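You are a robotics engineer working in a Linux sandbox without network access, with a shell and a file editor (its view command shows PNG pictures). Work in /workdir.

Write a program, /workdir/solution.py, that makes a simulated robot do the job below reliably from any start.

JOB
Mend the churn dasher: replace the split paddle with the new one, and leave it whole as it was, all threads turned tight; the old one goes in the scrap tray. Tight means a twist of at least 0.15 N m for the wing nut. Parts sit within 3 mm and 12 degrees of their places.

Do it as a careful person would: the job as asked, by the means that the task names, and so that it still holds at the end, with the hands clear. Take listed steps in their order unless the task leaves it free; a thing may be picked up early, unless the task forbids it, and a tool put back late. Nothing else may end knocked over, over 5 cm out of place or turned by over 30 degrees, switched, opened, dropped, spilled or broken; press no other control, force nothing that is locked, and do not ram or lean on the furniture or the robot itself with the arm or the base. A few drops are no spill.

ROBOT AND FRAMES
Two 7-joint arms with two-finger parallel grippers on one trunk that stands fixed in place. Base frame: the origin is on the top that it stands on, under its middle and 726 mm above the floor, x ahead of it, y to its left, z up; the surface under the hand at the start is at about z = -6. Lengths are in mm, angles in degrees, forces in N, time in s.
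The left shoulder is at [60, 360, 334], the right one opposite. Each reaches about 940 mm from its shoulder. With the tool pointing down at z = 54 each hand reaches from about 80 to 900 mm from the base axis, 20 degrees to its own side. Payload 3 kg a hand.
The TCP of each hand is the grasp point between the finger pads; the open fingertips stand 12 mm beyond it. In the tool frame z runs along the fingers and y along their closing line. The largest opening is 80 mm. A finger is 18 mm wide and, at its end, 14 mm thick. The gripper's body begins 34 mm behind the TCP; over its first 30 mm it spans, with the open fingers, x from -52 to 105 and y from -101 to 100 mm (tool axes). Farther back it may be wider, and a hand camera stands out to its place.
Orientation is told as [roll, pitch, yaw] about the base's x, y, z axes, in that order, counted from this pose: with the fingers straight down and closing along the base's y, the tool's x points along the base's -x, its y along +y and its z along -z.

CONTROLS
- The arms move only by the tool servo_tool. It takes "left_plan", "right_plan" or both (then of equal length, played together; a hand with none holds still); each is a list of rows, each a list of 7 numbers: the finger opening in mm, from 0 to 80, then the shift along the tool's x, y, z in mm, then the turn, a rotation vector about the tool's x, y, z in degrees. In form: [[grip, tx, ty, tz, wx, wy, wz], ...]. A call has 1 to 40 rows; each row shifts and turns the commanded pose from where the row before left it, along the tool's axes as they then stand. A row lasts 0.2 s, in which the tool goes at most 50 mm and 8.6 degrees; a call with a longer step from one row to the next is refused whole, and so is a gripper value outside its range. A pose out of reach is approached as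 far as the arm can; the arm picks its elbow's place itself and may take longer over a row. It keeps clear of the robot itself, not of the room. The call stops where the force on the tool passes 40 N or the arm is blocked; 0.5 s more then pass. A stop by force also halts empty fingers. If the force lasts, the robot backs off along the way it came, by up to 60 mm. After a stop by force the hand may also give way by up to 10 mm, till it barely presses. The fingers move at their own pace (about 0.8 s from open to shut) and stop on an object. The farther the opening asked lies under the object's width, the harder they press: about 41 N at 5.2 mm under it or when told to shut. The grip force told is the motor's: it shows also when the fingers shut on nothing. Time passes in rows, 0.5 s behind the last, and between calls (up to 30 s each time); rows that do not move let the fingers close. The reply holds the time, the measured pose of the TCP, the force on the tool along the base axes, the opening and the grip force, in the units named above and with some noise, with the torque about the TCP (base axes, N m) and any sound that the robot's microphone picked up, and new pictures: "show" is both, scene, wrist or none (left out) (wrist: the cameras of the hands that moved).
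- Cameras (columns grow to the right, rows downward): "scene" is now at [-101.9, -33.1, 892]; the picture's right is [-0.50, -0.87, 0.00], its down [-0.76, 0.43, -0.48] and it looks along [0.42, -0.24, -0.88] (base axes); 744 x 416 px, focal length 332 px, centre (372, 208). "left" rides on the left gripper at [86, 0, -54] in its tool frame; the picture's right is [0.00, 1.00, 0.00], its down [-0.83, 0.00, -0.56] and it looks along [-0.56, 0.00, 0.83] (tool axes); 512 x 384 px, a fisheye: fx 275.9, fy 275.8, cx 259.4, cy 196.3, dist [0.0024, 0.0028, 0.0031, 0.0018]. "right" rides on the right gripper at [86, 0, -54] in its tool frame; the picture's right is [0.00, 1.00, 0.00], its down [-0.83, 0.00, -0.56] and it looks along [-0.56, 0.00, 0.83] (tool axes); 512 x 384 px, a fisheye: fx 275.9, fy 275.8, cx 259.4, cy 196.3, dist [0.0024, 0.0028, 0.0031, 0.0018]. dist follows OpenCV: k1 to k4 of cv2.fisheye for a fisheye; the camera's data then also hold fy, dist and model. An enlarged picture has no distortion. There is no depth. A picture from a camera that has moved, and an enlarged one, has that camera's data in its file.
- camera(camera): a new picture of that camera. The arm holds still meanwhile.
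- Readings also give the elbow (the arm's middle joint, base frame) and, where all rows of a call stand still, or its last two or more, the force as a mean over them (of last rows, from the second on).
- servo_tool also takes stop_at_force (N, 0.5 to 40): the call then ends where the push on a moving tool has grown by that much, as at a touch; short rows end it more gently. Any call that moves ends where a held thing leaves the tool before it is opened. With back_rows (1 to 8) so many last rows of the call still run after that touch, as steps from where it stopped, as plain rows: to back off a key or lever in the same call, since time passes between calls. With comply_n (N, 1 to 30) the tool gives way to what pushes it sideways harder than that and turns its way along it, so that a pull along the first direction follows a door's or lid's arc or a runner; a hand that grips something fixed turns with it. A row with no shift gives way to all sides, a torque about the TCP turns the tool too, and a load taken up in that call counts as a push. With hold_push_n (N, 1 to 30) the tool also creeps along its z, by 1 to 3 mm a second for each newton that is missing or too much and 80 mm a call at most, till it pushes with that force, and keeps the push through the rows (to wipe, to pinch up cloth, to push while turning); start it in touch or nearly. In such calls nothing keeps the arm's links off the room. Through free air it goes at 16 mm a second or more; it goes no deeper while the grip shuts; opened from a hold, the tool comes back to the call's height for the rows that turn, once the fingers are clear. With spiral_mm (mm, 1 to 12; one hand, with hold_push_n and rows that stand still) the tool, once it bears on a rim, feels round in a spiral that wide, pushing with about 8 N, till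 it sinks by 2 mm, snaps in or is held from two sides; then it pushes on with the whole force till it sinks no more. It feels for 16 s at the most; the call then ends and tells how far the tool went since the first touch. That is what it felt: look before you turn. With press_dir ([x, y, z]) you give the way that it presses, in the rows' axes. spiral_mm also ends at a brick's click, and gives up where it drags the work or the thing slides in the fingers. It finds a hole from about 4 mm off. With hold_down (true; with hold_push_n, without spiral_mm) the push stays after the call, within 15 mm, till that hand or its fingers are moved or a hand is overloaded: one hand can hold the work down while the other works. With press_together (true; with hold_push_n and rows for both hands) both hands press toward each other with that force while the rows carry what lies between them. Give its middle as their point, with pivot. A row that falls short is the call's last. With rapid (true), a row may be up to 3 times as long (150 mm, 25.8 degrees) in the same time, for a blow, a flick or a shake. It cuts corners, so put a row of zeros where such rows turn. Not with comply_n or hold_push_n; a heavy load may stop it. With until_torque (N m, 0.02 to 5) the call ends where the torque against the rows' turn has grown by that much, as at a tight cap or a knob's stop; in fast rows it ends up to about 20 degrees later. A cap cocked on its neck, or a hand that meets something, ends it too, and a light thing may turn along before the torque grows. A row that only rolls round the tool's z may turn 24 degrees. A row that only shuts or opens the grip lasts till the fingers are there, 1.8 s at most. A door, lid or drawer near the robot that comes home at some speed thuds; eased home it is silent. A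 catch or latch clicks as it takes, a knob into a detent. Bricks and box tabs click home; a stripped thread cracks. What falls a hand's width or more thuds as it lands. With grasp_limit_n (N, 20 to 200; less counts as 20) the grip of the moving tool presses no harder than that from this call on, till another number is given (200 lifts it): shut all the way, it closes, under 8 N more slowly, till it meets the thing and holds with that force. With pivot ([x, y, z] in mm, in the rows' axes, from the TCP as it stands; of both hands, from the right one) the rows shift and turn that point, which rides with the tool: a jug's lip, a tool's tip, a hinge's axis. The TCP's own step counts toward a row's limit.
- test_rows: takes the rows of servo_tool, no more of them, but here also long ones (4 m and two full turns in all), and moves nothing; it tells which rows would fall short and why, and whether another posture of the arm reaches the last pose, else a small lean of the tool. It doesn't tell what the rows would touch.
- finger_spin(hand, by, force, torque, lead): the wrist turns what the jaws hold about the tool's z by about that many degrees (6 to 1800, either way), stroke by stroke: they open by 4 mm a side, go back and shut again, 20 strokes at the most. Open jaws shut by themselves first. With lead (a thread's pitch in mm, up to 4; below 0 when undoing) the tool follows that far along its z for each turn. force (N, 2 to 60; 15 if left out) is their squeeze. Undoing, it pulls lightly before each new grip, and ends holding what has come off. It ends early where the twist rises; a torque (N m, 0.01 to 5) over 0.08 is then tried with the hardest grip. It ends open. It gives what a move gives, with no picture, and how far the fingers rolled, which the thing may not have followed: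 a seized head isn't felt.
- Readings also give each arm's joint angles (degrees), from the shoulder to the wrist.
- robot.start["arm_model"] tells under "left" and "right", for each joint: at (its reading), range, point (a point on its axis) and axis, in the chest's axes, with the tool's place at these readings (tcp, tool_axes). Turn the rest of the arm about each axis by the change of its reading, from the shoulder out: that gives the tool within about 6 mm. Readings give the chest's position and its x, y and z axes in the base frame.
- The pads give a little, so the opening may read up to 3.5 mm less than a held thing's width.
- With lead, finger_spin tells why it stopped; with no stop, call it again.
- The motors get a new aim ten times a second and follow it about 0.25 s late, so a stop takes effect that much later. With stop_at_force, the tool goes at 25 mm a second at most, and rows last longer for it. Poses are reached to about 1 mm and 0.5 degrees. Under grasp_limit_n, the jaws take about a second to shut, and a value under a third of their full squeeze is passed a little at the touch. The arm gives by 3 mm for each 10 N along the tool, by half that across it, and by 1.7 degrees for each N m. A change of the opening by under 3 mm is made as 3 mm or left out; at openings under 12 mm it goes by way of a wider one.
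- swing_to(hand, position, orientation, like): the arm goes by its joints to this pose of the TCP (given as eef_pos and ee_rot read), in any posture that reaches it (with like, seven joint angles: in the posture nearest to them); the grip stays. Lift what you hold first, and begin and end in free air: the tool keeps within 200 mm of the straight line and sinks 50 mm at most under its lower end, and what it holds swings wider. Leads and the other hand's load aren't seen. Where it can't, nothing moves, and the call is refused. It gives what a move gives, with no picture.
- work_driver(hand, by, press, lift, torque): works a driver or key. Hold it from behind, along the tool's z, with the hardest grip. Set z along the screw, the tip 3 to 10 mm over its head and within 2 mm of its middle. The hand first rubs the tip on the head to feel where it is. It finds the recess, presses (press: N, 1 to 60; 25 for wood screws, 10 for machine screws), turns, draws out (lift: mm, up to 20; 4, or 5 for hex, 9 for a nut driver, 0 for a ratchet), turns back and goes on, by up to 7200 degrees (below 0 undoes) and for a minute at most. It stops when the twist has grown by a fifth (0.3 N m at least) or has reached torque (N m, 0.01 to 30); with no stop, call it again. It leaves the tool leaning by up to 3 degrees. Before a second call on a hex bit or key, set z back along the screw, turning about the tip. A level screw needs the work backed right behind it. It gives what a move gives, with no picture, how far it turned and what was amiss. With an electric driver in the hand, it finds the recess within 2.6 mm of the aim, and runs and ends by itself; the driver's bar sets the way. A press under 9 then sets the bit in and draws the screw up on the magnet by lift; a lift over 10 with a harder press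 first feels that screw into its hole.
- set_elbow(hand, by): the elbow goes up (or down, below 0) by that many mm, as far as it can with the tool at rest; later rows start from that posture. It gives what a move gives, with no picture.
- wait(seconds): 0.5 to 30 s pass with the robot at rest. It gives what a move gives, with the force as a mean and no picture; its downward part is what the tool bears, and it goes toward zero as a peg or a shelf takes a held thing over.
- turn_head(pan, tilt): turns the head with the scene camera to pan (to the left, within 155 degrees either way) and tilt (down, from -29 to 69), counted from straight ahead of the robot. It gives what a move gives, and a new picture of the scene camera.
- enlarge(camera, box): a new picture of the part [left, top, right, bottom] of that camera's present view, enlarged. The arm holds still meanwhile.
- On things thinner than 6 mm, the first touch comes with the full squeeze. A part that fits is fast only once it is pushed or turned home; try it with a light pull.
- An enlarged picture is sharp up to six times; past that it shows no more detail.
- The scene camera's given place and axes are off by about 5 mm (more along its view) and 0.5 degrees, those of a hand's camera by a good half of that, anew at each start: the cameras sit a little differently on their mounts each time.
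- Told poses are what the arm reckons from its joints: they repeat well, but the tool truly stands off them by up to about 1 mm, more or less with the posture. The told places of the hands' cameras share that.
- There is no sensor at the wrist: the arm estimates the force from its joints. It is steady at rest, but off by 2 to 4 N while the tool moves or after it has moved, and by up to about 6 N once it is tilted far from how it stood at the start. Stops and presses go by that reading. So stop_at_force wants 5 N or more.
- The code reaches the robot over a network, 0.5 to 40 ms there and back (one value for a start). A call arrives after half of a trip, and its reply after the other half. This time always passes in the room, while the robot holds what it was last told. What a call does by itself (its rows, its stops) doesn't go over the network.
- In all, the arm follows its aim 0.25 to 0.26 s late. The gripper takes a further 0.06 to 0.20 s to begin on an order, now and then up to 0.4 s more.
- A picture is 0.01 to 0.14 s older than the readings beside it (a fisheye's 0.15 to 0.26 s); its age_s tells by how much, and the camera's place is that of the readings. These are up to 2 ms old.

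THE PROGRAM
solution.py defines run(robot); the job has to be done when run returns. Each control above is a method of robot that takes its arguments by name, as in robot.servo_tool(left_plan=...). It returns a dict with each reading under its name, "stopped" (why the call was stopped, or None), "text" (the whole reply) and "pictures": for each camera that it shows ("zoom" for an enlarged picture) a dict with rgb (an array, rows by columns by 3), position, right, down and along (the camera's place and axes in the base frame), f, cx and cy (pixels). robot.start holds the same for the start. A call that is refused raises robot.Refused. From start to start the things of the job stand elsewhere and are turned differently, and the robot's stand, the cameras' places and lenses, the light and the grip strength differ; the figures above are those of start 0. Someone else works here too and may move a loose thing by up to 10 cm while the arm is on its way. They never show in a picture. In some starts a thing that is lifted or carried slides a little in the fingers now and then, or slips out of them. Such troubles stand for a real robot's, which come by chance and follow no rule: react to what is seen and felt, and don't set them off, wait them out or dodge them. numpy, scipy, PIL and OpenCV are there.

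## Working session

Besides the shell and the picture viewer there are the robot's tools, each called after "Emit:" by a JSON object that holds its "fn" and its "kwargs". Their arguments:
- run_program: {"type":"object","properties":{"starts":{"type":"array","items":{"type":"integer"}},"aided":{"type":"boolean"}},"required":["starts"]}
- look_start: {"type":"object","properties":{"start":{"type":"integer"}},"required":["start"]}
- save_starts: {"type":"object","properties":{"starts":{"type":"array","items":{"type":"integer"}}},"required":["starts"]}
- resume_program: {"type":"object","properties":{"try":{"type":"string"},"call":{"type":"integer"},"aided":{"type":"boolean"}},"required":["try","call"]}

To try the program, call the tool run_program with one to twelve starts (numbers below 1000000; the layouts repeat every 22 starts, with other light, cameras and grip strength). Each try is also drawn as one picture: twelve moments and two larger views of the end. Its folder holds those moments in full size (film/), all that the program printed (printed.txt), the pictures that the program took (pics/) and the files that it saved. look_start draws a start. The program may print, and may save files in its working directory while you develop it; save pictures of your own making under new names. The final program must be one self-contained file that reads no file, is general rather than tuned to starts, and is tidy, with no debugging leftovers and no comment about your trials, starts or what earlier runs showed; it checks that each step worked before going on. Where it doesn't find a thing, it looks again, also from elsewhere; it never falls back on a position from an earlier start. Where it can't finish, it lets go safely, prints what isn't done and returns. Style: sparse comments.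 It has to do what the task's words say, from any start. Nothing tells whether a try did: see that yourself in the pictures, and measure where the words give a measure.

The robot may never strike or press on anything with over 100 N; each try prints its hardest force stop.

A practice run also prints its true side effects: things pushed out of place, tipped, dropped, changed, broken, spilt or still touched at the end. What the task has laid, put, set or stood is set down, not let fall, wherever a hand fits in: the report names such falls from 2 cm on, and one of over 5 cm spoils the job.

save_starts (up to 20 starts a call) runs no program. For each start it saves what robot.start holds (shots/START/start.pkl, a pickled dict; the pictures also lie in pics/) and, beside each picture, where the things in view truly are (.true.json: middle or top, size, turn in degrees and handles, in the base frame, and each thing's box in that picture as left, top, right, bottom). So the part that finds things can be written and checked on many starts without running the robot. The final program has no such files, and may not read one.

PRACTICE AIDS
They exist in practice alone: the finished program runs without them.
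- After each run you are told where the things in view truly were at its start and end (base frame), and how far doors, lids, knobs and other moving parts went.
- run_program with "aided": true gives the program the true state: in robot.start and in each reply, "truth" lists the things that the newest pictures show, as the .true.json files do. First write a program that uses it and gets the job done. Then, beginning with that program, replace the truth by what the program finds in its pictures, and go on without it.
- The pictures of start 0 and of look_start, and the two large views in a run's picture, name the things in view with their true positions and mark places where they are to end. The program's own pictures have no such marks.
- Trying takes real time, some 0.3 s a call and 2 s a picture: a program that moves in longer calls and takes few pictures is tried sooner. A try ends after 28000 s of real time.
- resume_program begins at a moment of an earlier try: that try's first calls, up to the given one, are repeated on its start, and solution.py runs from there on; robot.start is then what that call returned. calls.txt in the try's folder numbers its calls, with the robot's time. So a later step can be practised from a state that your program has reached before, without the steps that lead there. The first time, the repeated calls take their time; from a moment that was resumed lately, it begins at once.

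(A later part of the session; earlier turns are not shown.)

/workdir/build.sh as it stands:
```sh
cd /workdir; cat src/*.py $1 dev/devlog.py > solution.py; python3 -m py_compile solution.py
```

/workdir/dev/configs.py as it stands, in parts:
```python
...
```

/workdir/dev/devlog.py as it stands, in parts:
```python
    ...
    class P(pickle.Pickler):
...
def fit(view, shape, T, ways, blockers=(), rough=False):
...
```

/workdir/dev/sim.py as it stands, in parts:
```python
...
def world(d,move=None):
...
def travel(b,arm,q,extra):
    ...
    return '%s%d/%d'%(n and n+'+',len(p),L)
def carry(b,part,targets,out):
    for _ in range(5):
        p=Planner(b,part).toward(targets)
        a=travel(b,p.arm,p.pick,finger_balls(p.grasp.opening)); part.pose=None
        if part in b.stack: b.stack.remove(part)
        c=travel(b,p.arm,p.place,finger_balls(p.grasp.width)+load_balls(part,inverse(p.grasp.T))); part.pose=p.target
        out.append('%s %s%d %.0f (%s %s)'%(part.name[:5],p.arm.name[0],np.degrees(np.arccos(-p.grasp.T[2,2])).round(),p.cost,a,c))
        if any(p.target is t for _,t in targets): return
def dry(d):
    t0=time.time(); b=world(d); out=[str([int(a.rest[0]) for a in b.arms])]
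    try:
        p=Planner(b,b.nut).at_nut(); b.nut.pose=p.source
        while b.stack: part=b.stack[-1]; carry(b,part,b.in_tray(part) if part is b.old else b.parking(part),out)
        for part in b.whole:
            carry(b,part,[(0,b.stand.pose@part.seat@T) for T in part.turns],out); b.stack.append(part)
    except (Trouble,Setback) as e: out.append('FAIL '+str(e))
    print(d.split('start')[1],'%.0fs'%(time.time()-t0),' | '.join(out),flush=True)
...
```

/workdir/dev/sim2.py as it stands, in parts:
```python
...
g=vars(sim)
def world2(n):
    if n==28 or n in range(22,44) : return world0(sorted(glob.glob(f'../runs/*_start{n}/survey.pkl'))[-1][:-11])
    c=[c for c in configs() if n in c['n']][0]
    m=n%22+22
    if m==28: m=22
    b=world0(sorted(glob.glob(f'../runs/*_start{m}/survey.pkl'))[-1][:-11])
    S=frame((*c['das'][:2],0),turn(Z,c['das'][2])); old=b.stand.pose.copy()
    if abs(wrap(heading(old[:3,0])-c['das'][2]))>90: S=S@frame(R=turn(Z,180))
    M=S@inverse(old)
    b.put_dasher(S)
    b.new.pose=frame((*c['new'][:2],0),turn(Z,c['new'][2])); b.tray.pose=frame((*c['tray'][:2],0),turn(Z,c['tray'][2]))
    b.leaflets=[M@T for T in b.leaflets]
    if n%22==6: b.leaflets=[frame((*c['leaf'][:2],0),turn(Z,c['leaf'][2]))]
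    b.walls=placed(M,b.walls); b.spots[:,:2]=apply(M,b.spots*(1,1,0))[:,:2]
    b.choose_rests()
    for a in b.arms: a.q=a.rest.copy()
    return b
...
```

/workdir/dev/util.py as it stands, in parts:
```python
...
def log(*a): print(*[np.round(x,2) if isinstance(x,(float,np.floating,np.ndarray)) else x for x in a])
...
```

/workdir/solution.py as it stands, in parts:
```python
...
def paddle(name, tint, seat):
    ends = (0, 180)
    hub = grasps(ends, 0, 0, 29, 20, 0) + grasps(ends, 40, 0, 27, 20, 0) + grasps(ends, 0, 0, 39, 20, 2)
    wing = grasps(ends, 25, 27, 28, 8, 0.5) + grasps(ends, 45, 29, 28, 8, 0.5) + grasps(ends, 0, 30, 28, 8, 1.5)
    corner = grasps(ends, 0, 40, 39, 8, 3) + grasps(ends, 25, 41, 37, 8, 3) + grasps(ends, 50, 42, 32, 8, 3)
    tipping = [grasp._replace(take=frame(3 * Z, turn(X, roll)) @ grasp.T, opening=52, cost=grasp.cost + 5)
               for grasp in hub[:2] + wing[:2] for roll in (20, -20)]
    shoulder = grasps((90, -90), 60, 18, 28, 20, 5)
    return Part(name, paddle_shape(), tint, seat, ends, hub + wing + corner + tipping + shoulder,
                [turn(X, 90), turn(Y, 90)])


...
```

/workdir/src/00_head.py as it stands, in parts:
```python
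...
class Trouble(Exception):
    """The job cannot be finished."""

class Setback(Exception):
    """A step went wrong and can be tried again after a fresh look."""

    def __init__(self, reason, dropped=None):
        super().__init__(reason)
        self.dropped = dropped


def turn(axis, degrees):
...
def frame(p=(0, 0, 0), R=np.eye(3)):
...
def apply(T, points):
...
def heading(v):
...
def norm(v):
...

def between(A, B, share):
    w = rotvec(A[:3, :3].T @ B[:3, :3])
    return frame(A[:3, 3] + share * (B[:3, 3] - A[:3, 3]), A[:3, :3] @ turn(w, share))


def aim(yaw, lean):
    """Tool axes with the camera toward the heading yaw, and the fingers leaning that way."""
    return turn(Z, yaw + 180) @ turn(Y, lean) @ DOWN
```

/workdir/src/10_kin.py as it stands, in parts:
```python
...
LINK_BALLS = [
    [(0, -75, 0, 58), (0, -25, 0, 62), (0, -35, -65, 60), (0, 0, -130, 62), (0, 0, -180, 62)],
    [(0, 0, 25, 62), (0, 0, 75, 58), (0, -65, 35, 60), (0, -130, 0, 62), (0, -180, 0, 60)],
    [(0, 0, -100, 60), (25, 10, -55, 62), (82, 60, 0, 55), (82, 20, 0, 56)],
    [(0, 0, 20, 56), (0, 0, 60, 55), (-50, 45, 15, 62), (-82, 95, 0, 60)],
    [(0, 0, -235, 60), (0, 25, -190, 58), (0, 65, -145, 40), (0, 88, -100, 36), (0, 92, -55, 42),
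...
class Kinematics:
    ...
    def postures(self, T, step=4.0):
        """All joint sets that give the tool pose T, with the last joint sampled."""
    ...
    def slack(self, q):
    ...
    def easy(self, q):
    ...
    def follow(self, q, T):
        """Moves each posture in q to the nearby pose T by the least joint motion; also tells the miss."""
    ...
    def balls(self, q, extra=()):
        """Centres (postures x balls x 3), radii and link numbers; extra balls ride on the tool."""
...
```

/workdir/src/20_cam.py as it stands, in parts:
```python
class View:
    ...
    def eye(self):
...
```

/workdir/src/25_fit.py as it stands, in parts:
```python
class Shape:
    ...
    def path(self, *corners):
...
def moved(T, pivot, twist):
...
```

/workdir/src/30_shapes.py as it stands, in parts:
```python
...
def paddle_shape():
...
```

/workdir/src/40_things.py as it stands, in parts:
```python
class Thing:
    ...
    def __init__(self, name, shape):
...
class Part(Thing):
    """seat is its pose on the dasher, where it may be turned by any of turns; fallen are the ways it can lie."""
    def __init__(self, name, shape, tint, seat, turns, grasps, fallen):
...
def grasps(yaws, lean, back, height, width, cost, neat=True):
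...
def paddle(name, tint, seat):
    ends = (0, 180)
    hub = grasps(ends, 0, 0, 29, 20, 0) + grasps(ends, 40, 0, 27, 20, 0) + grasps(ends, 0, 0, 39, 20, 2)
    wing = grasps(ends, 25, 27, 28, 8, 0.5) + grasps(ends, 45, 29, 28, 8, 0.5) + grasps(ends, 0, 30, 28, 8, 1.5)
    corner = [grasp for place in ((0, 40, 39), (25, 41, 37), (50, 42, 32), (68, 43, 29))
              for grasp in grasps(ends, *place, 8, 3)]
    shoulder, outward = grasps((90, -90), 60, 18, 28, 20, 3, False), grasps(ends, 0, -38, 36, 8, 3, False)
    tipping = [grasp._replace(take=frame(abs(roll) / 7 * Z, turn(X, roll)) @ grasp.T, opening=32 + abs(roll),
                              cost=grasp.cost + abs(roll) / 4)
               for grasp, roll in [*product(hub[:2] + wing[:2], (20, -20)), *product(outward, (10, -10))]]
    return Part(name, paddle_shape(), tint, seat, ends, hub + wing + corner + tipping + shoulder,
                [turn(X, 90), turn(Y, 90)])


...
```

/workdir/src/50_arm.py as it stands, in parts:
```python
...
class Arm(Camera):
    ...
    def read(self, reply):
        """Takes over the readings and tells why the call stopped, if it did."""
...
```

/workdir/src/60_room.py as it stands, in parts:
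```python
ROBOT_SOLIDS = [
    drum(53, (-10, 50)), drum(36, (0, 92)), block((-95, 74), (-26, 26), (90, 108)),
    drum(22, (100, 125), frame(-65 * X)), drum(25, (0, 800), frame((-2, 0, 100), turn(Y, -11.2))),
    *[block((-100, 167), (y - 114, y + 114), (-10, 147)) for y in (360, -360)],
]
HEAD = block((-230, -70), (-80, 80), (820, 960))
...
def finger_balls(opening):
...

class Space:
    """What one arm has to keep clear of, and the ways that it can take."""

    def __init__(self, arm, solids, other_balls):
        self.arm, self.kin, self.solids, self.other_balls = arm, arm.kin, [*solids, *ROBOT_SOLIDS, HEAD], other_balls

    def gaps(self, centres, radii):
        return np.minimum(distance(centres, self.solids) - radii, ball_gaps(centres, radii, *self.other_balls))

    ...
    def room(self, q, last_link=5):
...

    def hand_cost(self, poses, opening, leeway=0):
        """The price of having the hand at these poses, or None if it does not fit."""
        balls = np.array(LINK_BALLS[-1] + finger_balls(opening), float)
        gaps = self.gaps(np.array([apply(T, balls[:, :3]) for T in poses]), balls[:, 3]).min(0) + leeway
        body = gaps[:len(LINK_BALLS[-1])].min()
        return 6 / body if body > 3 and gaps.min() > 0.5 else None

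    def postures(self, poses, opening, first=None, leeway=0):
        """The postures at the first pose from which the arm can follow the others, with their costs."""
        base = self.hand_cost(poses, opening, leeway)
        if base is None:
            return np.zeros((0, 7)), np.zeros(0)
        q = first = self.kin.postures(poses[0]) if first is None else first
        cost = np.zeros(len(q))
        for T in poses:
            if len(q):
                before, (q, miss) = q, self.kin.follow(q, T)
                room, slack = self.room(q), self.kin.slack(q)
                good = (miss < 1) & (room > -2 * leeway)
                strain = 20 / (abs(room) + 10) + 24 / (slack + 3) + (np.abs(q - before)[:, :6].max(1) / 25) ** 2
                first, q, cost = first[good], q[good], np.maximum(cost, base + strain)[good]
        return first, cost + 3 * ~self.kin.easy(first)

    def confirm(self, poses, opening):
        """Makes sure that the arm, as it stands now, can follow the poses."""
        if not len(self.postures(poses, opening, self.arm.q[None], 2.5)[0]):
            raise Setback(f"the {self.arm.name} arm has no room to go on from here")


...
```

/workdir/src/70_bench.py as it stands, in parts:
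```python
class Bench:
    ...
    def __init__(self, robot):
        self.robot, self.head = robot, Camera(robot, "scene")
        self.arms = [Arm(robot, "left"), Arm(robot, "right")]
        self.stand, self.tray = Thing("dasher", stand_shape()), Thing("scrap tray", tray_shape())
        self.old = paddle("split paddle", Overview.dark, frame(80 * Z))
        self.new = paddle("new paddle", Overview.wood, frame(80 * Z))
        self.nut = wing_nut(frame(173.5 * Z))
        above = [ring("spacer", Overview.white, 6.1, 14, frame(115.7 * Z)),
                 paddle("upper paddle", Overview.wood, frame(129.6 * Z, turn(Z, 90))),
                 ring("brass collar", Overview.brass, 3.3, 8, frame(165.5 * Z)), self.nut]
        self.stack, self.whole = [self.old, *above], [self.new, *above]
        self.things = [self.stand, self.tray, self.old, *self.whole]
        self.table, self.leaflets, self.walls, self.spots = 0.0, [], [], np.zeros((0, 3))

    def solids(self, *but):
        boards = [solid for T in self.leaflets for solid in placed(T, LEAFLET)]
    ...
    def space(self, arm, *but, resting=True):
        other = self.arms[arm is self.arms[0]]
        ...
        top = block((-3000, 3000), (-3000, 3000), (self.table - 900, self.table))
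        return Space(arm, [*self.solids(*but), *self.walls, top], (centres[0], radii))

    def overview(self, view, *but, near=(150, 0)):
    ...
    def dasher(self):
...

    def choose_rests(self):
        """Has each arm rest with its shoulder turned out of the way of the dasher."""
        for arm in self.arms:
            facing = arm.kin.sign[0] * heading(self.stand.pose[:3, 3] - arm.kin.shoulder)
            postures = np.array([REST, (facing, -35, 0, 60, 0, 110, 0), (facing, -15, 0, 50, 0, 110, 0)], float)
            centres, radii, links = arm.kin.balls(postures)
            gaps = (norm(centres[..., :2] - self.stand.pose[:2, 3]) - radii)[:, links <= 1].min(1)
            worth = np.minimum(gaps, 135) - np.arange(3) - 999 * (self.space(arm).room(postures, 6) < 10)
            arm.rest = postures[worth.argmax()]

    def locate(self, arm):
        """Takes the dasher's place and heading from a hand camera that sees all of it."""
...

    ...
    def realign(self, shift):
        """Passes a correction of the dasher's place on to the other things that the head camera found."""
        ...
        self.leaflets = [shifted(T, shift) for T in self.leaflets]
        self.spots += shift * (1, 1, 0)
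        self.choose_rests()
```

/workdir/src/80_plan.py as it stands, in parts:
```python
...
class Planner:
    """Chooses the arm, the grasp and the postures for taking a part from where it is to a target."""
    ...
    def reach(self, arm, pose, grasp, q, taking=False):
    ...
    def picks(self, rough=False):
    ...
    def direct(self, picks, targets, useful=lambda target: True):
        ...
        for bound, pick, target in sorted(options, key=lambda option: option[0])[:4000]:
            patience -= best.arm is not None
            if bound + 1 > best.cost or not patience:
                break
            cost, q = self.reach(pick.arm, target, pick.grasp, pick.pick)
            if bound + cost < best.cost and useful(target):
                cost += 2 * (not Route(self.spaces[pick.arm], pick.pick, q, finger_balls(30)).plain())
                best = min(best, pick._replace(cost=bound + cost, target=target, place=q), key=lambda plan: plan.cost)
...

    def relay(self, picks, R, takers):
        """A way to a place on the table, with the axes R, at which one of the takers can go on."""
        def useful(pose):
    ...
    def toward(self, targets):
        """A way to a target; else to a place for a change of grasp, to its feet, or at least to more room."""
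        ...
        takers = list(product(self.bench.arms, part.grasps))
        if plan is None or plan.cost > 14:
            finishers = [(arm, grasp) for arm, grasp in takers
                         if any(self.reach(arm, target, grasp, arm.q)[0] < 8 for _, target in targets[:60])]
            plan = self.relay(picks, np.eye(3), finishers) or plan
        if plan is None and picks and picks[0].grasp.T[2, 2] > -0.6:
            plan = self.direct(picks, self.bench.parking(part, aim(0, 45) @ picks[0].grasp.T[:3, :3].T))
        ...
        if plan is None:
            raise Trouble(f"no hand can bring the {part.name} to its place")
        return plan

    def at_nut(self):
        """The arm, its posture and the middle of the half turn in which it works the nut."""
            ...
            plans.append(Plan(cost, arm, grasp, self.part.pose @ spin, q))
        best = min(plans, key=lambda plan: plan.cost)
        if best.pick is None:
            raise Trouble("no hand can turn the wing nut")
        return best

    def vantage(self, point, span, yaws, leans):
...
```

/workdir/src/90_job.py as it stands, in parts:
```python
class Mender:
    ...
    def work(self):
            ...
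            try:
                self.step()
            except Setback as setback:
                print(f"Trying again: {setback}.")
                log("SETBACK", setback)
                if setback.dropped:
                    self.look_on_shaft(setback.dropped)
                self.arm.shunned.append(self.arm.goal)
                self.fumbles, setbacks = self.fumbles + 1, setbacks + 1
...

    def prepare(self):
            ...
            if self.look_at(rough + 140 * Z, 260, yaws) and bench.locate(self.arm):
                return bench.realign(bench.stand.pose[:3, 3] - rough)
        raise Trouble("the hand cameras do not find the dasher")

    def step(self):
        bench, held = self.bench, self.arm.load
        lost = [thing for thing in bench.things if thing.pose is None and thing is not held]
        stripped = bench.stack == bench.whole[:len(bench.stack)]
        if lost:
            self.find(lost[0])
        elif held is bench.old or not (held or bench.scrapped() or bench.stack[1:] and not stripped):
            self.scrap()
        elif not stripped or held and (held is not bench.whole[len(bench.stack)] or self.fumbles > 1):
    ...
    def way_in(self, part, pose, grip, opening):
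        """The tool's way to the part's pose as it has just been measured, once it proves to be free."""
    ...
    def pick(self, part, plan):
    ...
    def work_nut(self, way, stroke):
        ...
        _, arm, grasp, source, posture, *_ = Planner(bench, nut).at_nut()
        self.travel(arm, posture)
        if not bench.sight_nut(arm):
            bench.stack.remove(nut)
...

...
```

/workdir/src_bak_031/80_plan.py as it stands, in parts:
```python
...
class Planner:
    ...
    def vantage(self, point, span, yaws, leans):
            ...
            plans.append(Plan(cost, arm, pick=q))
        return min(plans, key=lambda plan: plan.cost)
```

```bash
cd /workdir && python3 - <<'E'
import sys; sys.path.insert(0,'dev'); from ed import *
sub('40_things',("grasps(ends, 0, -38, 36, 8, 3, False)","grasps(ends, -12, -39, 35, 8, 3, False)"))
sub('00_head',('''class Setback(Exception):''','''class Cramped(Trouble):
    """No plan keeps the present margins."""


class Setback(Exception):'''))
between('00_head',"def between(","def aim(","")
sub('60_room',("""    def __init__(self, arm, solids, other_balls):
        self.arm, self.kin, self.solids, self.other_balls = arm, arm.kin, [*solids, *ROBOT_SOLIDS, HEAD], other_balls
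""","""    def __init__(self, arm, solids, other_balls, leeway):
        self.arm, self.kin, self.leeway = arm, arm.kin, leeway
        self.solids, self.other_balls = [*solids, *ROBOT_SOLIDS, HEAD], other_balls
"""),
("def hand_cost(self, poses, opening, leeway=0):","def hand_cost(self, poses, opening, leeway):"),
("""        base = self.hand_cost(poses, opening, leeway)
""","""        leeway += self.leeway
        base = self.hand_cost(poses, opening, leeway)
"""),
("room, slack = self.room(q), self.kin.slack(q)","room, slack = self.room(q) + 2 * leeway, self.kin.slack(q)"),
("(room > -2 * leeway)","(room > 0)"))
sub('70_bench',("(centres[0], radii))\n","(centres[0], radii), self.leeway)\n"),
("0.0, [], [], np.zeros((0, 3))\n","0.0, [], [], np.zeros((0, 3))\n        self.leeway, self.shrugs = 0, [0, 28, -28]\n"),
("def choose_rests(self):","def choose_rests(self, shrug=0):"),
("""            centres, radii, links = arm.kin.balls(postures)
            gaps = (norm""","""            postures[:, 0] += shrug
            centres, radii, links = arm.kin.balls(postures)
            gaps = (norm"""),
("""    def locate(self, arm):""","""    def make_room(self):
        \"\"\"Narrows the margins and, when asked again, turns the resting shoulders to either side.\"\"\"
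        self.leeway = 4
        self.choose_rests(self.shrugs.pop(0))

    def locate(self, arm):"""))
sub('80_plan',('raise Trouble(f"no hand can bring','raise Cramped(f"no hand can bring'),('raise Trouble("no hand can turn','raise Cramped("no hand can turn'))
sub('90_job',("""                self.step()
""","""                self.step()
            except Cramped:
                log("DUMP", "cramped")
                if not self.bench.shrugs:
                    raise
                self.bench.make_room()
"""))
s=open('dev/sim.py').read()
s=s.replace("p=Planner(b,part).toward(targets)","p=retry(b,lambda:Planner(b,part).toward(targets),out)").replace("p=Planner(b,b.nut).at_nut()","p=retry(b,lambda:Planner(b,b.nut).at_nut(),out)")
s=s.replace("def carry(","""def retry(b,f,out):
    while True:
        try: return f()
        except Cramped:
            if not b.shrugs: raise
            out.append('CRAMPED'); b.make_room()
def carry(""")
open('dev/sim.py','w').write(s)
s=open('dev/sim2.py').read()
s=s.replace("def world2(n):","DZ=float(os.environ.get('DZ',-5))\ndef world2(n):").replace("c['das'][:2],0)","c['das'][:2],DZ)").replace("c['new'][:2],0)","c['new'][:2],DZ)").replace("c['tray'][:2],0)","c['tray'][:2],DZ)")
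open('dev/sim2.py','w').write(s)
E
cd dev; export OMP_NUM_THREADS=1; (DZ=0 python3 sim2.py 11 140 122 21 107 > /tmp/a.txt &  DZ=-10 python3 sim2.py 11 140 122 21 107  > /tmp/b.txt; wait); cat /tmp/a.txt /tmp/b.txt
```

```text
11 23s [24, 24] | wing  r0 5 (2/82 2/29) | brass r45 5 (2/72 2/34) | upper r40 5 (2/36 1/33) | space r45 6 (1/31 2/40) | split r25 6 (2/49 4/119) | FAIL the left arm finds no clear way
140 1s [-16, 24] | CRAMPED | CRAMPED | CRAMPED | FAIL no hand can turn the wing nut
122 362s [24, 24] | wing  r0 6 (2/62 2/32) | brass r45 7 (2/84 2/37) | upper r40 6 (3/148 2/45) | space r45 6 (2/45 1/40) | split l68 12 (r2+3/104 1/29) | split l25 5 (2/48 1/56) | new p l48 6 (1/28 1/11) | new p l48 4 (1/0 1/5) | new p l48 4 (1/0 1/5) | new p l48 4 (1/0 1/5) | new p l48 4 (1/0 1/6) | space l45 6 (1/41 2/57) | upper r40 6 (r3+2/69 2/46) | brass r0 6 (2/61 2/32) | wing  r0 4 (2/112 2/34)
21 13s [24, 87] | wing  l0 6 (2/83 2/32) | brass l45 6 (2/108 2/24) | upper l45 6 (1/24 1/32) | space l45 9 (4/140 2/46) | split l40 14 (4/164 3/144) | new p l40 7 (2/59 3/218) | space l45 5 (4/188 1/34) | upper l45 4 (1/52 1/25) | brass l45 3 (1/22 1/22) | wing  l0 3 (3/93 2/32)
107 12s [24, 24] | wing  r0 5 (2/55 2/28) | brass r45 5 (3/140 2/39) | upper r40 5 (3/67 3/53) | space r45 6 (1/44 1/20) | split r45 8 (2/67 4/158) | new p r60 11 (1/42 2/22) | new p r25 6 (4/156 3/103) | space r45 5 (2/252 1/23) | upper r40 3 (1/44 3/54) | brass r45 3 (3/66 2/39) | wing  r0 3 (2/128 2/25)
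11 28s [24, 24] | wing  r0 5 (2/83 2/25) | brass r45 5 (2/79 2/34) | upper r40 5 (2/36 1/33) | space r45 6 (1/31 2/39) | split r25 6 (2/48 3/58) | FAIL the left arm finds no clear way
140 0s [-16, 24] | CRAMPED | CRAMPED | CRAMPED | FAIL no hand can turn the wing nut
122 349s [24, 24] | wing  r0 6 (2/62 2/31) | brass r45 7 (2/84 2/36) | upper r40 6 (3/152 2/44) | space r45 6 (2/46 1/40) | split l68 12 (r2+3/104 1/26) | split l0 5 (3/100 2/112) | new p l48 6 (1/36 1/10) | new p l48 4 (1/0 1/5) | new p l48 4 (1/0 1/5) | new p l48 4 (1/0 1/5) | new p l48 4 (1/0 1/5) | space l45 6 (2/51 2/57) | upper r40 6 (r3+2/69 2/47) | brass r0 6 (2/60 2/36) | wing  r0 4 (2/108 2/33)
21 17s [24, 87] | wing  l0 6 (2/83 2/32) | brass l45 6 (2/108 2/24) | upper l40 6 (2/28 1/32) | space l45 9 (4/129 1/43) | split l25 13 (4/184 3/168) | split l25 13 (1/0 2/49) | new p l45 12 (1/44 1/24) | new p r25 12 (r4+5/77 5/192) | space r45 4 (1/32 2/28) | upper l40 5 (r4+3/100 1/32) | brass l45 3 (2/24 2/20) | wing  l0 3 (3/96 2/29)
107 11s [24, 24] | wing  r0 5 (2/56 2/28) | brass r45 5 (2/132 2/40) | upper r40 6 (3/64 2/59) | space r45 6 (2/36 1/17) | split r45 8 (1/32 4/116) | new p r48 11 (3/118 2/52) | new p r45 5 (1/32 2/52) | space r45 4 (2/46 1/22) | upper r40 3 (2/43 2/59) | brass r45 3 (2/65 2/40) | wing  r0 3 (2/136 2/25)
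```

```bash
cd /workdir/dev; cat > t30.py <<'E'
from why2 import *
b=world2(140); g=b.nut.grasps[0]
for q1 in (0,12,20):
  b.arms[0].rest=np.array([q1,-35,0,60,0,110,0.]); P=Planner(b,b.nut); arm=b.arms[1]; best=[]
  for spin in b.nut.turns[:3]:
    pose=b.nut.pose@spin; poses=b.way_in(b.nut,pose,g.T); poses += [moved(poses[-1], pose[:3, 3], np.r_[0, 0, 0, yaw * Z]) for yaw in (45, 92, 30, -30, -92)]
    sp=P.spaces[arm]; q=arm.kin.postures(poses[0],1.0); rooms=[]
    q0=q
    for T in poses:
        q,miss=arm.kin.follow(q,T); rooms.append(sp.room(q)-100*(miss>1))
    rooms=np.array(rooms); i=rooms.min(0).argmax()
    print(q1,rooms[:,i].round(),q0[i].round(),q[i].round())
c,r,l=arm.kin.balls(q[i]); oc,orr=sp.other_balls
G=norm(c[0][:,None]-oc)-r[:,None]-orr
for k in np.argsort(G.ravel())[:5]: a,o=np.unravel_index(k,G.shape); print(G[a,o].round(),l[a],c[0][a].round(),r[a],oc[o].round(),orr[o])
E
python3 t30.py
```

```text
0 [ -2.  -2.  -8. -13. -13. -13. -13. -14. -14.] [ 54.  78.  78.  39. -73.  91.   0.] [ 53.  79.  74.  42. -71.  88.  93.]
0 [ -2.  -2.  -8. -13. -13. -13. -13. -14. -14.] [ 54.  78.  78.  39. -73.  91. -30.] [ 53.  79.  74.  42. -71.  88.  63.]
0 [ -2.  -2.  -8. -13. -13. -13. -13. -14. -14.] [-126.  -78. -102.   39.  -73.   91.  -60.] [-127.  -79. -106.   42.  -71.   88.   33.]
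12 [ 2.  2. -3. -9. -9. -9. -9. -9. -9.] [ 54.  78.  78.  39. -73.  91.   0.] [ 53.  79.  74.  42. -71.  88.  93.]
12 [ 2.  2. -3. -9. -9. -9. -9. -9. -9.] [ 54.  78.  78.  39. -73.  91. -30.] [ 53.  79.  74.  42. -71.  88.  63.]
12 [ 2.  2. -3. -9. -9. -9. -9. -9. -9.] [-126.  -78. -102.   39.  -73.   91.  -60.] [-127.  -79. -106.   42.  -71.   88.   33.]
20 [ 5.  5. -1. -6. -6. -6. -6. -7. -7.] [-126.  -78. -102.   39.  -73.   91.    0.] [-127.  -79. -106.   42.  -71.   88.   93.]
20 [ 5.  5. -1. -6. -6. -6. -6. -7. -7.] [-126.  -78. -102.   39.  -73.   91.  -30.] [-127.  -79. -106.   42.  -71.   88.   63.]
20 [ 5.  5. -1. -6. -6. -6. -6. -7. -7.] [-126.  -78. -102.   39.  -73.   91.  -60.] [-127.  -79. -106.   42.  -71.   88.   33.]
11.0 4 [168. 322. 390.] 56.0 [ 69. 383. 334.] 62.0
12.0 4 [168. 322. 390.] 56.0 [ 52. 336. 334.] 62.0
17.0 6 [186. 447. 307.] 30.0 [ 86. 430. 334.] 58.0
21.0 6 [162. 460. 290.] 14.0 [ 86. 430. 334.] 58.0
33.0 4 [168. 322. 390.] 56.0 [ 86. 430. 334.] 58.0
```

```bash
cd /workdir && python3 - <<'E'
import sys; sys.path.insert(0,'dev'); from ed import *
between('40_things',"    shoulder, outward =","    return Part(name, paddle_shape()","""    tipping = [grasp._replace(take=frame(3 * Z, turn(X, roll)) @ grasp.T, opening=52, cost=grasp.cost + 5)
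               for grasp in hub[:2] + wing[:2] for roll in (20, -20)]
    shoulder = grasps((90, -90), 60, 18, 28, 20, 3, False)
""")
between('00_head',"class Cramped","class Setback","")
sub('60_room',("""    def __init__(self, arm, solids, other_balls, leeway):
        self.arm, self.kin, self.leeway = arm, arm.kin, leeway
        self.solids, self.other_balls = [*solids, *ROBOT_SOLIDS, HEAD], other_balls
""","""    def __init__(self, arm, solids, other_balls):
        self.arm, self.kin, self.solids, self.other_balls = arm, arm.kin, [*solids, *ROBOT_SOLIDS, HEAD], other_balls
"""))
between('60_room',"    def hand_cost(","    def confirm(",'''    def hand_cost(self, poses, opening, leeway):
        """The price of having the hand at these poses, or None if it does not fit."""
        balls = np.array(LINK_BALLS[-1] + finger_balls(opening), float)
        gaps = self.gaps(np.array([apply(T, balls[:, :3]) for T in poses]), balls[:, 3]).min(0) + leeway
        body, fingers = (part.min() for part in np.split(gaps, [len(LINK_BALLS[-1])]))
        return squeeze_cost(2.2 * (body - 3)) if body > -1.5 and fingers > 0.5 else None

    def postures(self, poses, opening, first=None, leeway=0):
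        """The postures at the first pose from which the arm can follow the others, with their costs."""
        base = self.hand_cost(poses, opening, leeway)
        if base is None:
            return np.zeros((0, 7)), np.zeros(0)
        q = first = self.kin.postures(poses[0]) if first is None else first
        cost = np.zeros(len(q))
        for T in poses:
            if len(q):
                before, (q, miss) = q, self.kin.follow(q, T)
                room, slack = self.room(q) + 2 * leeway, self.kin.slack(q)
                good = (miss < 1) & (room > -10)
                strain = squeeze_cost(room) + 24 / (slack + 3) + (np.abs(q - before)[:, :6].max(1) / 25) ** 2
                first, q, cost = first[good], q[good], np.maximum(cost, base + strain)[good]
        return first, cost + 3 * ~self.kin.easy(first)

''')
sub('60_room',("class Space:",'''def squeeze_cost(room):
    """The price of having so little room beyond a margin, or of cutting into it."""
    return 20 / (np.maximum(room, 0) + 10) + (room < 0) * (3 - room / 3)


class Space:'''))
sub('70_bench',("(centres[0], radii), self.leeway)\n","(centres[0], radii))\n"),
("        self.leeway, self.shrugs = 0, [0, 28, -28]\n",""),
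("""        self.spots += shift * (1, 1, 0)
        self.choose_rests()
""","""        self.spots += shift * (1, 1, 0)
"""),
('out of the way of the dasher."""','out of the way of the dasher, and by shrug further."""'))
between('70_bench',"    def make_room","    def locate","")
sub('80_plan',('raise Cramped(f"no hand can bring','raise Trouble(f"no hand can bring'),
("""        best = min(plans, key=lambda plan: plan.cost)
        if best.pick is None:
            raise Cramped("no hand can turn the wing nut")
        return best
""","""        return min(plans, key=lambda plan: plan.cost)
"""),
("""            finishers = [(arm, grasp) for arm, grasp in takers
                         if any(self.reach(arm, target, grasp, arm.q)[0] < 8 for _, target in targets[:60])]
            plan = self.relay(picks, np.eye(3), finishers) or plan
""","""            for limit in (8,) if plan else (8, 99):
                finishers = [(arm, grasp) for arm, grasp in takers
                             if any(self.reach(arm, target, grasp, arm.q)[0] < limit for _, target in targets[:60])]
                if relay := self.relay(picks, np.eye(3), finishers):
                    return relay
"""))
sub('90_job',("""            except Cramped:
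                log("DUMP", "cramped")
                if not self.bench.shrugs:
                    raise
                self.bench.make_room()
""",""),
("""                return bench.realign(bench.stand.pose[:3, 3] - rough)
        raise Trouble("the hand cameras do not find the dasher")
""","""                break
        else:
            raise Trouble("the hand cameras do not find the dasher")
        bench.realign(bench.stand.pose[:3, 3] - rough)
        costs = {}
        for shrug in (0, 17, -17, 34, -34):
            bench.choose_rests(shrug)
            costs[shrug] = Planner(bench, bench.nut).at_nut().cost + abs(shrug) / 17
        bench.choose_rests(min(costs, key=costs.get))
"""),
("""        self.travel(arm, posture)
        if not bench.sight_nut""","""        if posture is None:
            raise Trouble("no hand can turn the wing nut")
        self.travel(arm, posture)
        if not bench.sight_nut"""))
s=open('dev/sim.py').read()
i=s.index("def retry"); j=s.index("def carry(")
s=s[:i]+"""def retry(b,f,out): return f()
def rests(bench):
    costs = {}
    for shrug in (0, 17, -17, 34, -34):
        bench.choose_rests(shrug)
        costs[shrug] = Planner(bench, bench.nut).at_nut().cost + abs(shrug) / 17
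    bench.choose_rests(min(costs, key=costs.get))
"""+s[j:]
s=s.replace("b=world(d); out","b=world(d); rests(b); out")
open('dev/sim.py','w').write(s)
E
cd dev; export OMP_NUM_THREADS=1; (DZ=0 timeout 280 python3 sim2.py 11 140 122 21 107 > /tmp/a.txt &  DZ=-10 timeout 280 python3 sim2.py 11 140 122 21 107  > /tmp/b.txt; wait); cat /tmp/a.txt /tmp/b.txt
```

```text
11 23s [24, 24] | wing  r0 5 (2/82 2/29) | brass r45 5 (2/72 2/34) | upper r25 5 (2/40 1/32) | space r45 6 (1/25 2/40) | split r25 6 (2/49 4/119) | new p r0 18 (2/74 2/133) | new p r0 9 (1/0 2/72) | space r45 4 (2/196 2/58) | upper r25 3 (1/44 1/34) | brass r45 3 (2/40 2/32) | wing  r0 3 (2/78 2/29)
140 88s [17, 58] | wing  r0 16 (r1+2/89 2/81) | wing  r0 4 (1/0 1/0) | brass r45 8 (1/132 4/200) | upper l45 9 (r3+3/91 2/58) | space l45 9 (2/61 1/42) | split r0 19 (r2+2/173 2/56) | split r0 6 (1/9 5/213) | new p r0 14 (5/191 2/41) | space r45 6 (1/192 2/72) | upper l45 7 (r2+3/62 2/60) | brass r45 6 (r3+3/86 3/58) | wing  r0 14 (3/152 3/85)
122 18s [24, 24] | wing  r0 6 (2/62 2/32) | brass r45 7 (2/84 2/37) | upper r45 7 (3/148 3/57) | space r45 7 (1/36 1/40) | split r0 16 (2/208 2/60) | split r25 7 (1/41 3/204) | new p r0 12 (2/208 1/18) | space r45 5 (1/196 1/41) | upper r45 4 (2/52 3/58) | brass r45 5 (2/68 2/35) | wing  r0 4 (2/124 2/34)
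21 30s [24, 87] | wing  l0 6 (2/83 2/32) | brass l45 7 (2/108 2/24) | upper l45 6 (1/24 1/32) | space l45 9 (4/140 2/46) | space l45 15 (1/26 3/96) | space r45 10 (r5+4/132 1/0) | split r25 13 (6/207 4/188) | new p l40 10 (r4+3/104 5/176) | space r45 10 (r3+4/132 2/78) | upper l45 6 (r3+3/93 1/28) | brass l45 3 (1/20 2/20) | wing  l0 4 (3/96 2/31)
107 15s [24, 24] | wing  r0 6 (2/55 2/28) | brass r45 6 (3/140 2/39) | upper r40 6 (3/67 3/53) | space r45 7 (1/44 1/20) | split r45 8 (2/67 4/158) | new p r60 11 (1/42 2/22) | new p r25 7 (4/156 3/103) | space r45 5 (2/252 1/23) | upper r40 4 (1/44 3/54) | brass r45 4 (3/66 2/39) | wing  r0 3 (2/128 2/25)
11 27s [24, 24] | wing  r0 5 (2/83 2/25) | brass r45 5 (2/79 2/34) | upper r25 5 (2/40 1/32) | space r45 6 (1/25 2/39) | split r25 6 (2/48 3/58) | new p r0 21 (4/127 7/259) | new p l25 7 (r4+2/75 2/39) | space l45 5 (2/54 2/45) | upper l45 4 (1/25 2/31) | brass l45 4 (2/47 1/42) | wing  r0 5 (r3+2/81 2/33)
140 2s [-16, 24] | FAIL no hand can bring the wing nut to its place
122 71s [24, 24] | wing  r0 6 (2/62 2/31) | brass r45 7 (2/84 2/36) | upper r45 7 (3/148 3/57) | space r45 7 (1/36 1/40) | split r50 18 (2/81 1/24) | split r0 6 (3/115 4/148) | new p r50 16 (2/212 2/52) | space r45 4 (2/68 1/40) | upper r45 3 (1/36 2/57) | brass r45 5 (2/60 2/31) | wing  r0 4 (3/140 2/37)
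21 22s [24, 87] | wing  l0 6 (2/83 2/32) | brass l45 7 (2/108 2/24) | upper l40 6 (2/28 1/44) | space l45 9 (4/112 1/36) | space l45 13 (1/28 3/83) | split l40 14 (3/184 3/168) | new p l40 12 (2/60 3/204) | space l45 10 (3/184 4/107) | upper l40 4 (2/56 1/44) | brass l45 3 (2/29 2/24) | wing  l0 3 (3/94 2/27)
107 16s [24, 24] | wing  r0 6 (2/56 2/28) | brass r45 6 (2/132 2/40) | upper r40 6 (3/64 2/59) | space r45 7 (2/36 1/17) | split r45 8 (1/32 4/116) | new p r48 12 (3/118 2/52) | new p r45 6 (1/32 2/52) | space r45 5 (2/46 1/22) | upper r40 4 (2/43 2/59) | brass r45 4 (2/65 2/40) | wing  r0 3 (2/136 2/25)
```

```bash
cd /workdir && python3 - <<'E'
import sys; sys.path.insert(0,'dev'); from ed import *
sub('80_plan',("""                if relay := self.relay(picks, np.eye(3), finishers):
                    return relay
""","""                relay = self.relay(picks, np.eye(3), finishers)
                if relay and (plan is None or relay.cost + 4 < plan.cost):
                    return relay
"""))
sub('60_room',("(room > -10)","(room > -13)"))
sub('70_bench',("""            facing = arm.kin.sign[0] * heading(self.stand.pose[:3, 3] - arm.kin.shoulder)
""","""            toward = (self.stand.pose[:3, 3] - arm.kin.shoulder)[:2]
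            facing = arm.kin.sign[0] * heading(toward)
"""),("postures[:, 0] += shrug\n","postures[:, 0] += shrug * (norm(toward) < 250)\n"))
E
sh build.sh; cd dev; export OMP_NUM_THREADS=1; (DZ=0 timeout 280 python3 sim2.py 11 140 122 21 > /tmp/a.txt &  DZ=-10 timeout 280 python3 sim2.py 11 140 122 21  > /tmp/b.txt; wait); cat /tmp/a.txt /tmp/b.txt
```

```text
11 20s [24, 24] | wing  r0 5 (2/82 2/29) | brass r45 5 (2/72 2/34) | upper r25 5 (2/40 1/32) | space r45 6 (1/25 2/40) | split r25 6 (2/49 4/119) | new p r0 14 (2/74 2/33) | space r45 4 (2/27 2/59) | upper r25 3 (1/43 1/34) | brass r45 3 (2/40 2/29) | wing  r0 3 (2/78 2/29)
140 79s [17, 24] | wing  r0 16 (r1+2/89 2/81) | brass r45 8 (1/132 4/200) | upper l45 9 (r3+3/91 2/58) | space l45 9 (2/61 1/42) | split r0 21 (r2+2/173 3/111) | new p r0 15 (3/102 1/39) | space r45 6 (1/192 2/72) | upper l45 7 (r2+3/62 2/60) | brass l45 6 (2/73 2/55) | wing  r0 16 (r3+2/80 4/110)
122 15s [24, 24] | wing  r0 6 (2/62 2/32) | brass r45 7 (2/84 2/37) | upper r45 7 (3/148 3/57) | space r45 7 (1/36 1/40) | split r0 16 (2/208 2/196) | new p r0 12 (2/204 1/18) | space r45 5 (1/196 1/41) | upper r45 4 (2/52 3/58) | brass r45 5 (2/68 2/35) | wing  r0 4 (2/124 2/34)
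21 25s [24, 87] | wing  l0 6 (2/83 2/32) | brass l45 7 (2/108 2/24) | upper l45 6 (1/24 1/32) | space l45 9 (4/140 2/46) | space l45 15 (1/26 3/96) | split l40 14 (3/184 3/168) | new p l40 7 (2/59 3/218) | space l45 10 (3/184 4/101) | upper l45 4 (1/52 1/25) | brass l45 3 (1/22 1/22) | wing  l0 3 (3/93 2/32)
11 18s [24, 24] | wing  r0 5 (2/83 2/25) | brass r45 5 (2/79 2/34) | upper r25 5 (2/40 1/32) | space r45 6 (1/25 2/39) | split r25 6 (2/48 3/58) | new p r0 15 (4/127 2/31) | space r45 4 (2/29 2/58) | upper r25 3 (1/43 1/34) | brass r45 3 (2/40 2/29) | wing  r0 3 (2/77 2/33)
```

```bash
cd /workdir && python3 - <<'E'
import sys; sys.path.insert(0,'dev'); from ed import *
sub('80_plan',("patience -= best.arm is not None","patience -= best.cost < bound + 5"))
E
cd dev; export OMP_NUM_THREADS=1; DZ=0 timeout 280 python3 -m cProfile -s cumtime sim2.py 140 | head -40 | cut -c1-400
```

```text
140 99s [17, 24] | wing  r0 16 (r1+2/89 2/81) | brass r45 8 (1/132 4/200) | upper l45 9 (r3+3/91 2/58) | space l45 9 (2/61 1/42) | split r0 21 (r2+2/173 3/111) | new p r0 15 (3/102 1/39) | space r45 6 (1/192 2/72) | upper l45 7 (r2+3/62 2/60) | brass l45 6 (2/73 2/55) | wing  r0 16 (r3+2/80 4/110)
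         43816047 function calls (43799514 primitive calls) in 99.444 seconds

   Ordered by: cumulative time

   ncalls  tottime  percall  cumtime  percall filename:lineno(function)
    411/1    0.005    0.000   99.445   99.445 {built-in method builtins.exec}
        1    0.001    0.001   99.445   99.445 sim2.py:1(<module>)
        1    0.002    0.002   98.798   98.798 sim.py:38(dry)
       10    0.001    0.000   96.706    9.671 sim.py:30(carry)
       11    0.000    0.000   94.078    8.553 sim.py:23(retry)
       10    0.009    0.001   93.623    9.362 sim.py:32(<lambda>)
       10    0.003    0.000   93.598    9.360 80_plan.py:71(toward)
    20529    0.075    0.000   92.986    0.005 80_plan.py:22(reach)
    20337    0.333    0.000   91.666    0.005 80_plan.py:13(cheapest)
     9629    0.636    0.000   91.253    0.009 60_room.py:62(postures)
       13    0.409    0.031   84.516    6.501 80_plan.py:45(direct)
        4    0.003    0.001   76.149   19.037 80_plan.py:63(relay)
    22043    0.244    0.000   45.333    0.002 60_room.py:41(gaps)
    12414    0.920    0.000   42.555    0.003 60_room.py:44(clearance)
    11550    0.107    0.000   39.179    0.003 60_room.py:51(room)
    22057   30.163    0.001   37.978    0.002 15_solid.py:15(distance)
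    11636    5.552    0.000   30.512    0.003 10_kin.py:84(follow)
    43750    7.562    0.000   22.050    0.001 10_kin.py:34(frames)
     9629    0.183    0.000   14.915    0.002 60_room.py:55(hand_cost)
   649820   10.005    0.000   14.082    0.000 _index_tricks_impl.py:344(__getitem__)
    34457    6.618    0.000    9.373    0.000 60_room.py:24(ball_gaps)
16142/15797    0.024    0.000    8.072    0.001 {built-in method builtins.any}
    12503    1.405    0.000    8.042    0.001 10_kin.py:103(balls)
   834174    3.661    0.000    6.823    0.000 00_head.py:45(inverse)
     4169    1.059    0.000    5.921    0.001 10_kin.py:50(postures)
       10    0.010    0.001    5.536    0.554 80_plan.py:31(picks)
     3111    0.008    0.000    4.623    0.001 80_plan.py:65(useful)
    15552    0.070    0.000    4.606    0.000 80_plan.py:66(<genexpr>)
   606239    4.404    0.000    4.404    0.000 {method 'reduce' of 'numpy.ufunc' objects}
    62710    1.484    0.000    4.145    0.000 numeric.py:1556(cross)
   998202    1.486    0.000    4.001    0.000 00_head.py:39(frame)
      406    0.037    0.000    3.520    0.009 60_room.py:92(free_share)
      402    0.002    0.000    3.494    0.009 60_room.py:104(clear)
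     1501    0.003    0.000    3.434    0.002 80_plan.py:79(<genexpr>)
```

```bash
cd /workdir && python3 - <<'E'
import sys; sys.path.insert(0,'dev'); from ed import *
sub('80_plan',("""            cost, q = self.reach(pick.arm, target, pick.grasp, pick.pick)
            if bound + cost < best.cost and useful(target):
""","""            cost, q = self.reach(pick.arm, target, pick.grasp, pick.pick) if useful(target) else (np.inf, None)
            if bound + cost < best.cost:
"""),("if plan is None or plan.cost > 14:","if plan is None or plan.cost > max(14, picks[0].cost + 7):"))
E
sh build.sh; cd dev; export OMP_NUM_THREADS=1; (DZ=0 timeout 280 python3 sim2.py 140 21 > /tmp/a.txt &  DZ=-10 timeout 280 python3 sim2.py 140 122 21  > /tmp/b.txt; wait); cat /tmp/a.txt /tmp/b.txt
```

```text
140 57s [17, 24] | wing  r0 16 (r1+2/89 2/81) | brass r45 8 (1/132 4/200) | upper l45 9 (r3+3/91 2/58) | space l45 9 (2/61 1/42) | split r0 21 (r2+2/173 3/111) | new p r0 15 (3/102 1/39) | space r45 6 (1/192 2/72) | upper l45 7 (r2+3/62 2/60) | brass l45 6 (2/73 2/55) | wing  r0 16 (r3+2/80 4/110)
21 16s [24, 87] | wing  l0 6 (2/83 2/32) | brass l45 7 (2/108 2/24) | upper l45 6 (1/24 1/32) | space l45 9 (4/140 2/46) | split r25 14 (r2+4/100 4/85) | new p l40 10 (r3+3/104 5/176) | space l45 5 (3/156 1/38) | upper l45 4 (1/52 1/25) | brass l45 3 (1/22 1/22) | wing  l0 3 (3/93 2/32)
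140 96s [17, 24] | wing  r0 17 (r1+2/88 3/79) | brass r45 7 (3/120 3/104) | upper l45 9 (r3+3/91 2/58) | space l45 9 (2/62 1/38) | split l68 12 (5/167 2/49) | split l0 8 (5/195 4/122) | new p l48 7 (1/32 1/19) | new p l48 6 (1/0 1/2) | new p l48 5 (1/0 1/2) | new p l48 5 (1/0 1/2) | new p l48 5 (1/0 1/1) | space l45 6 (1/15 2/52) | upper l45 5 (2/62 2/59) | brass r45 6 (r3+2/81 3/72) | wing  r0 14 (3/151 5/117)
122 37s [24, 24] | wing  r0 6 (2/62 2/31) | brass r45 7 (2/84 2/36) | upper r45 7 (3/148 3/57) | space r45 7 (1/36 1/40) | split r50 18 (2/81 1/24) | split r0 6 (3/115 4/148) | new p r50 16 (2/212 2/52) | space r45 4 (2/68 1/40) | upper r45 3 (1/36 2/57) | brass r45 5 (2/60 2/31) | wing  r0 4 (3/140 2/37)
21 23s [24, 87] | wing  l0 6 (2/83 2/32) | brass l45 7 (2/108 2/24) | upper l40 6 (2/28 1/44) | space l45 9 (4/112 1/36) | split l40 14 (4/172 3/144) | new p l40 12 (2/60 3/204) | space l45 5 (4/196 1/30) | upper l40 4 (2/56 1/44) | brass l45 3 (2/29 2/24) | wing  l0 3 (3/94 2/27)
```

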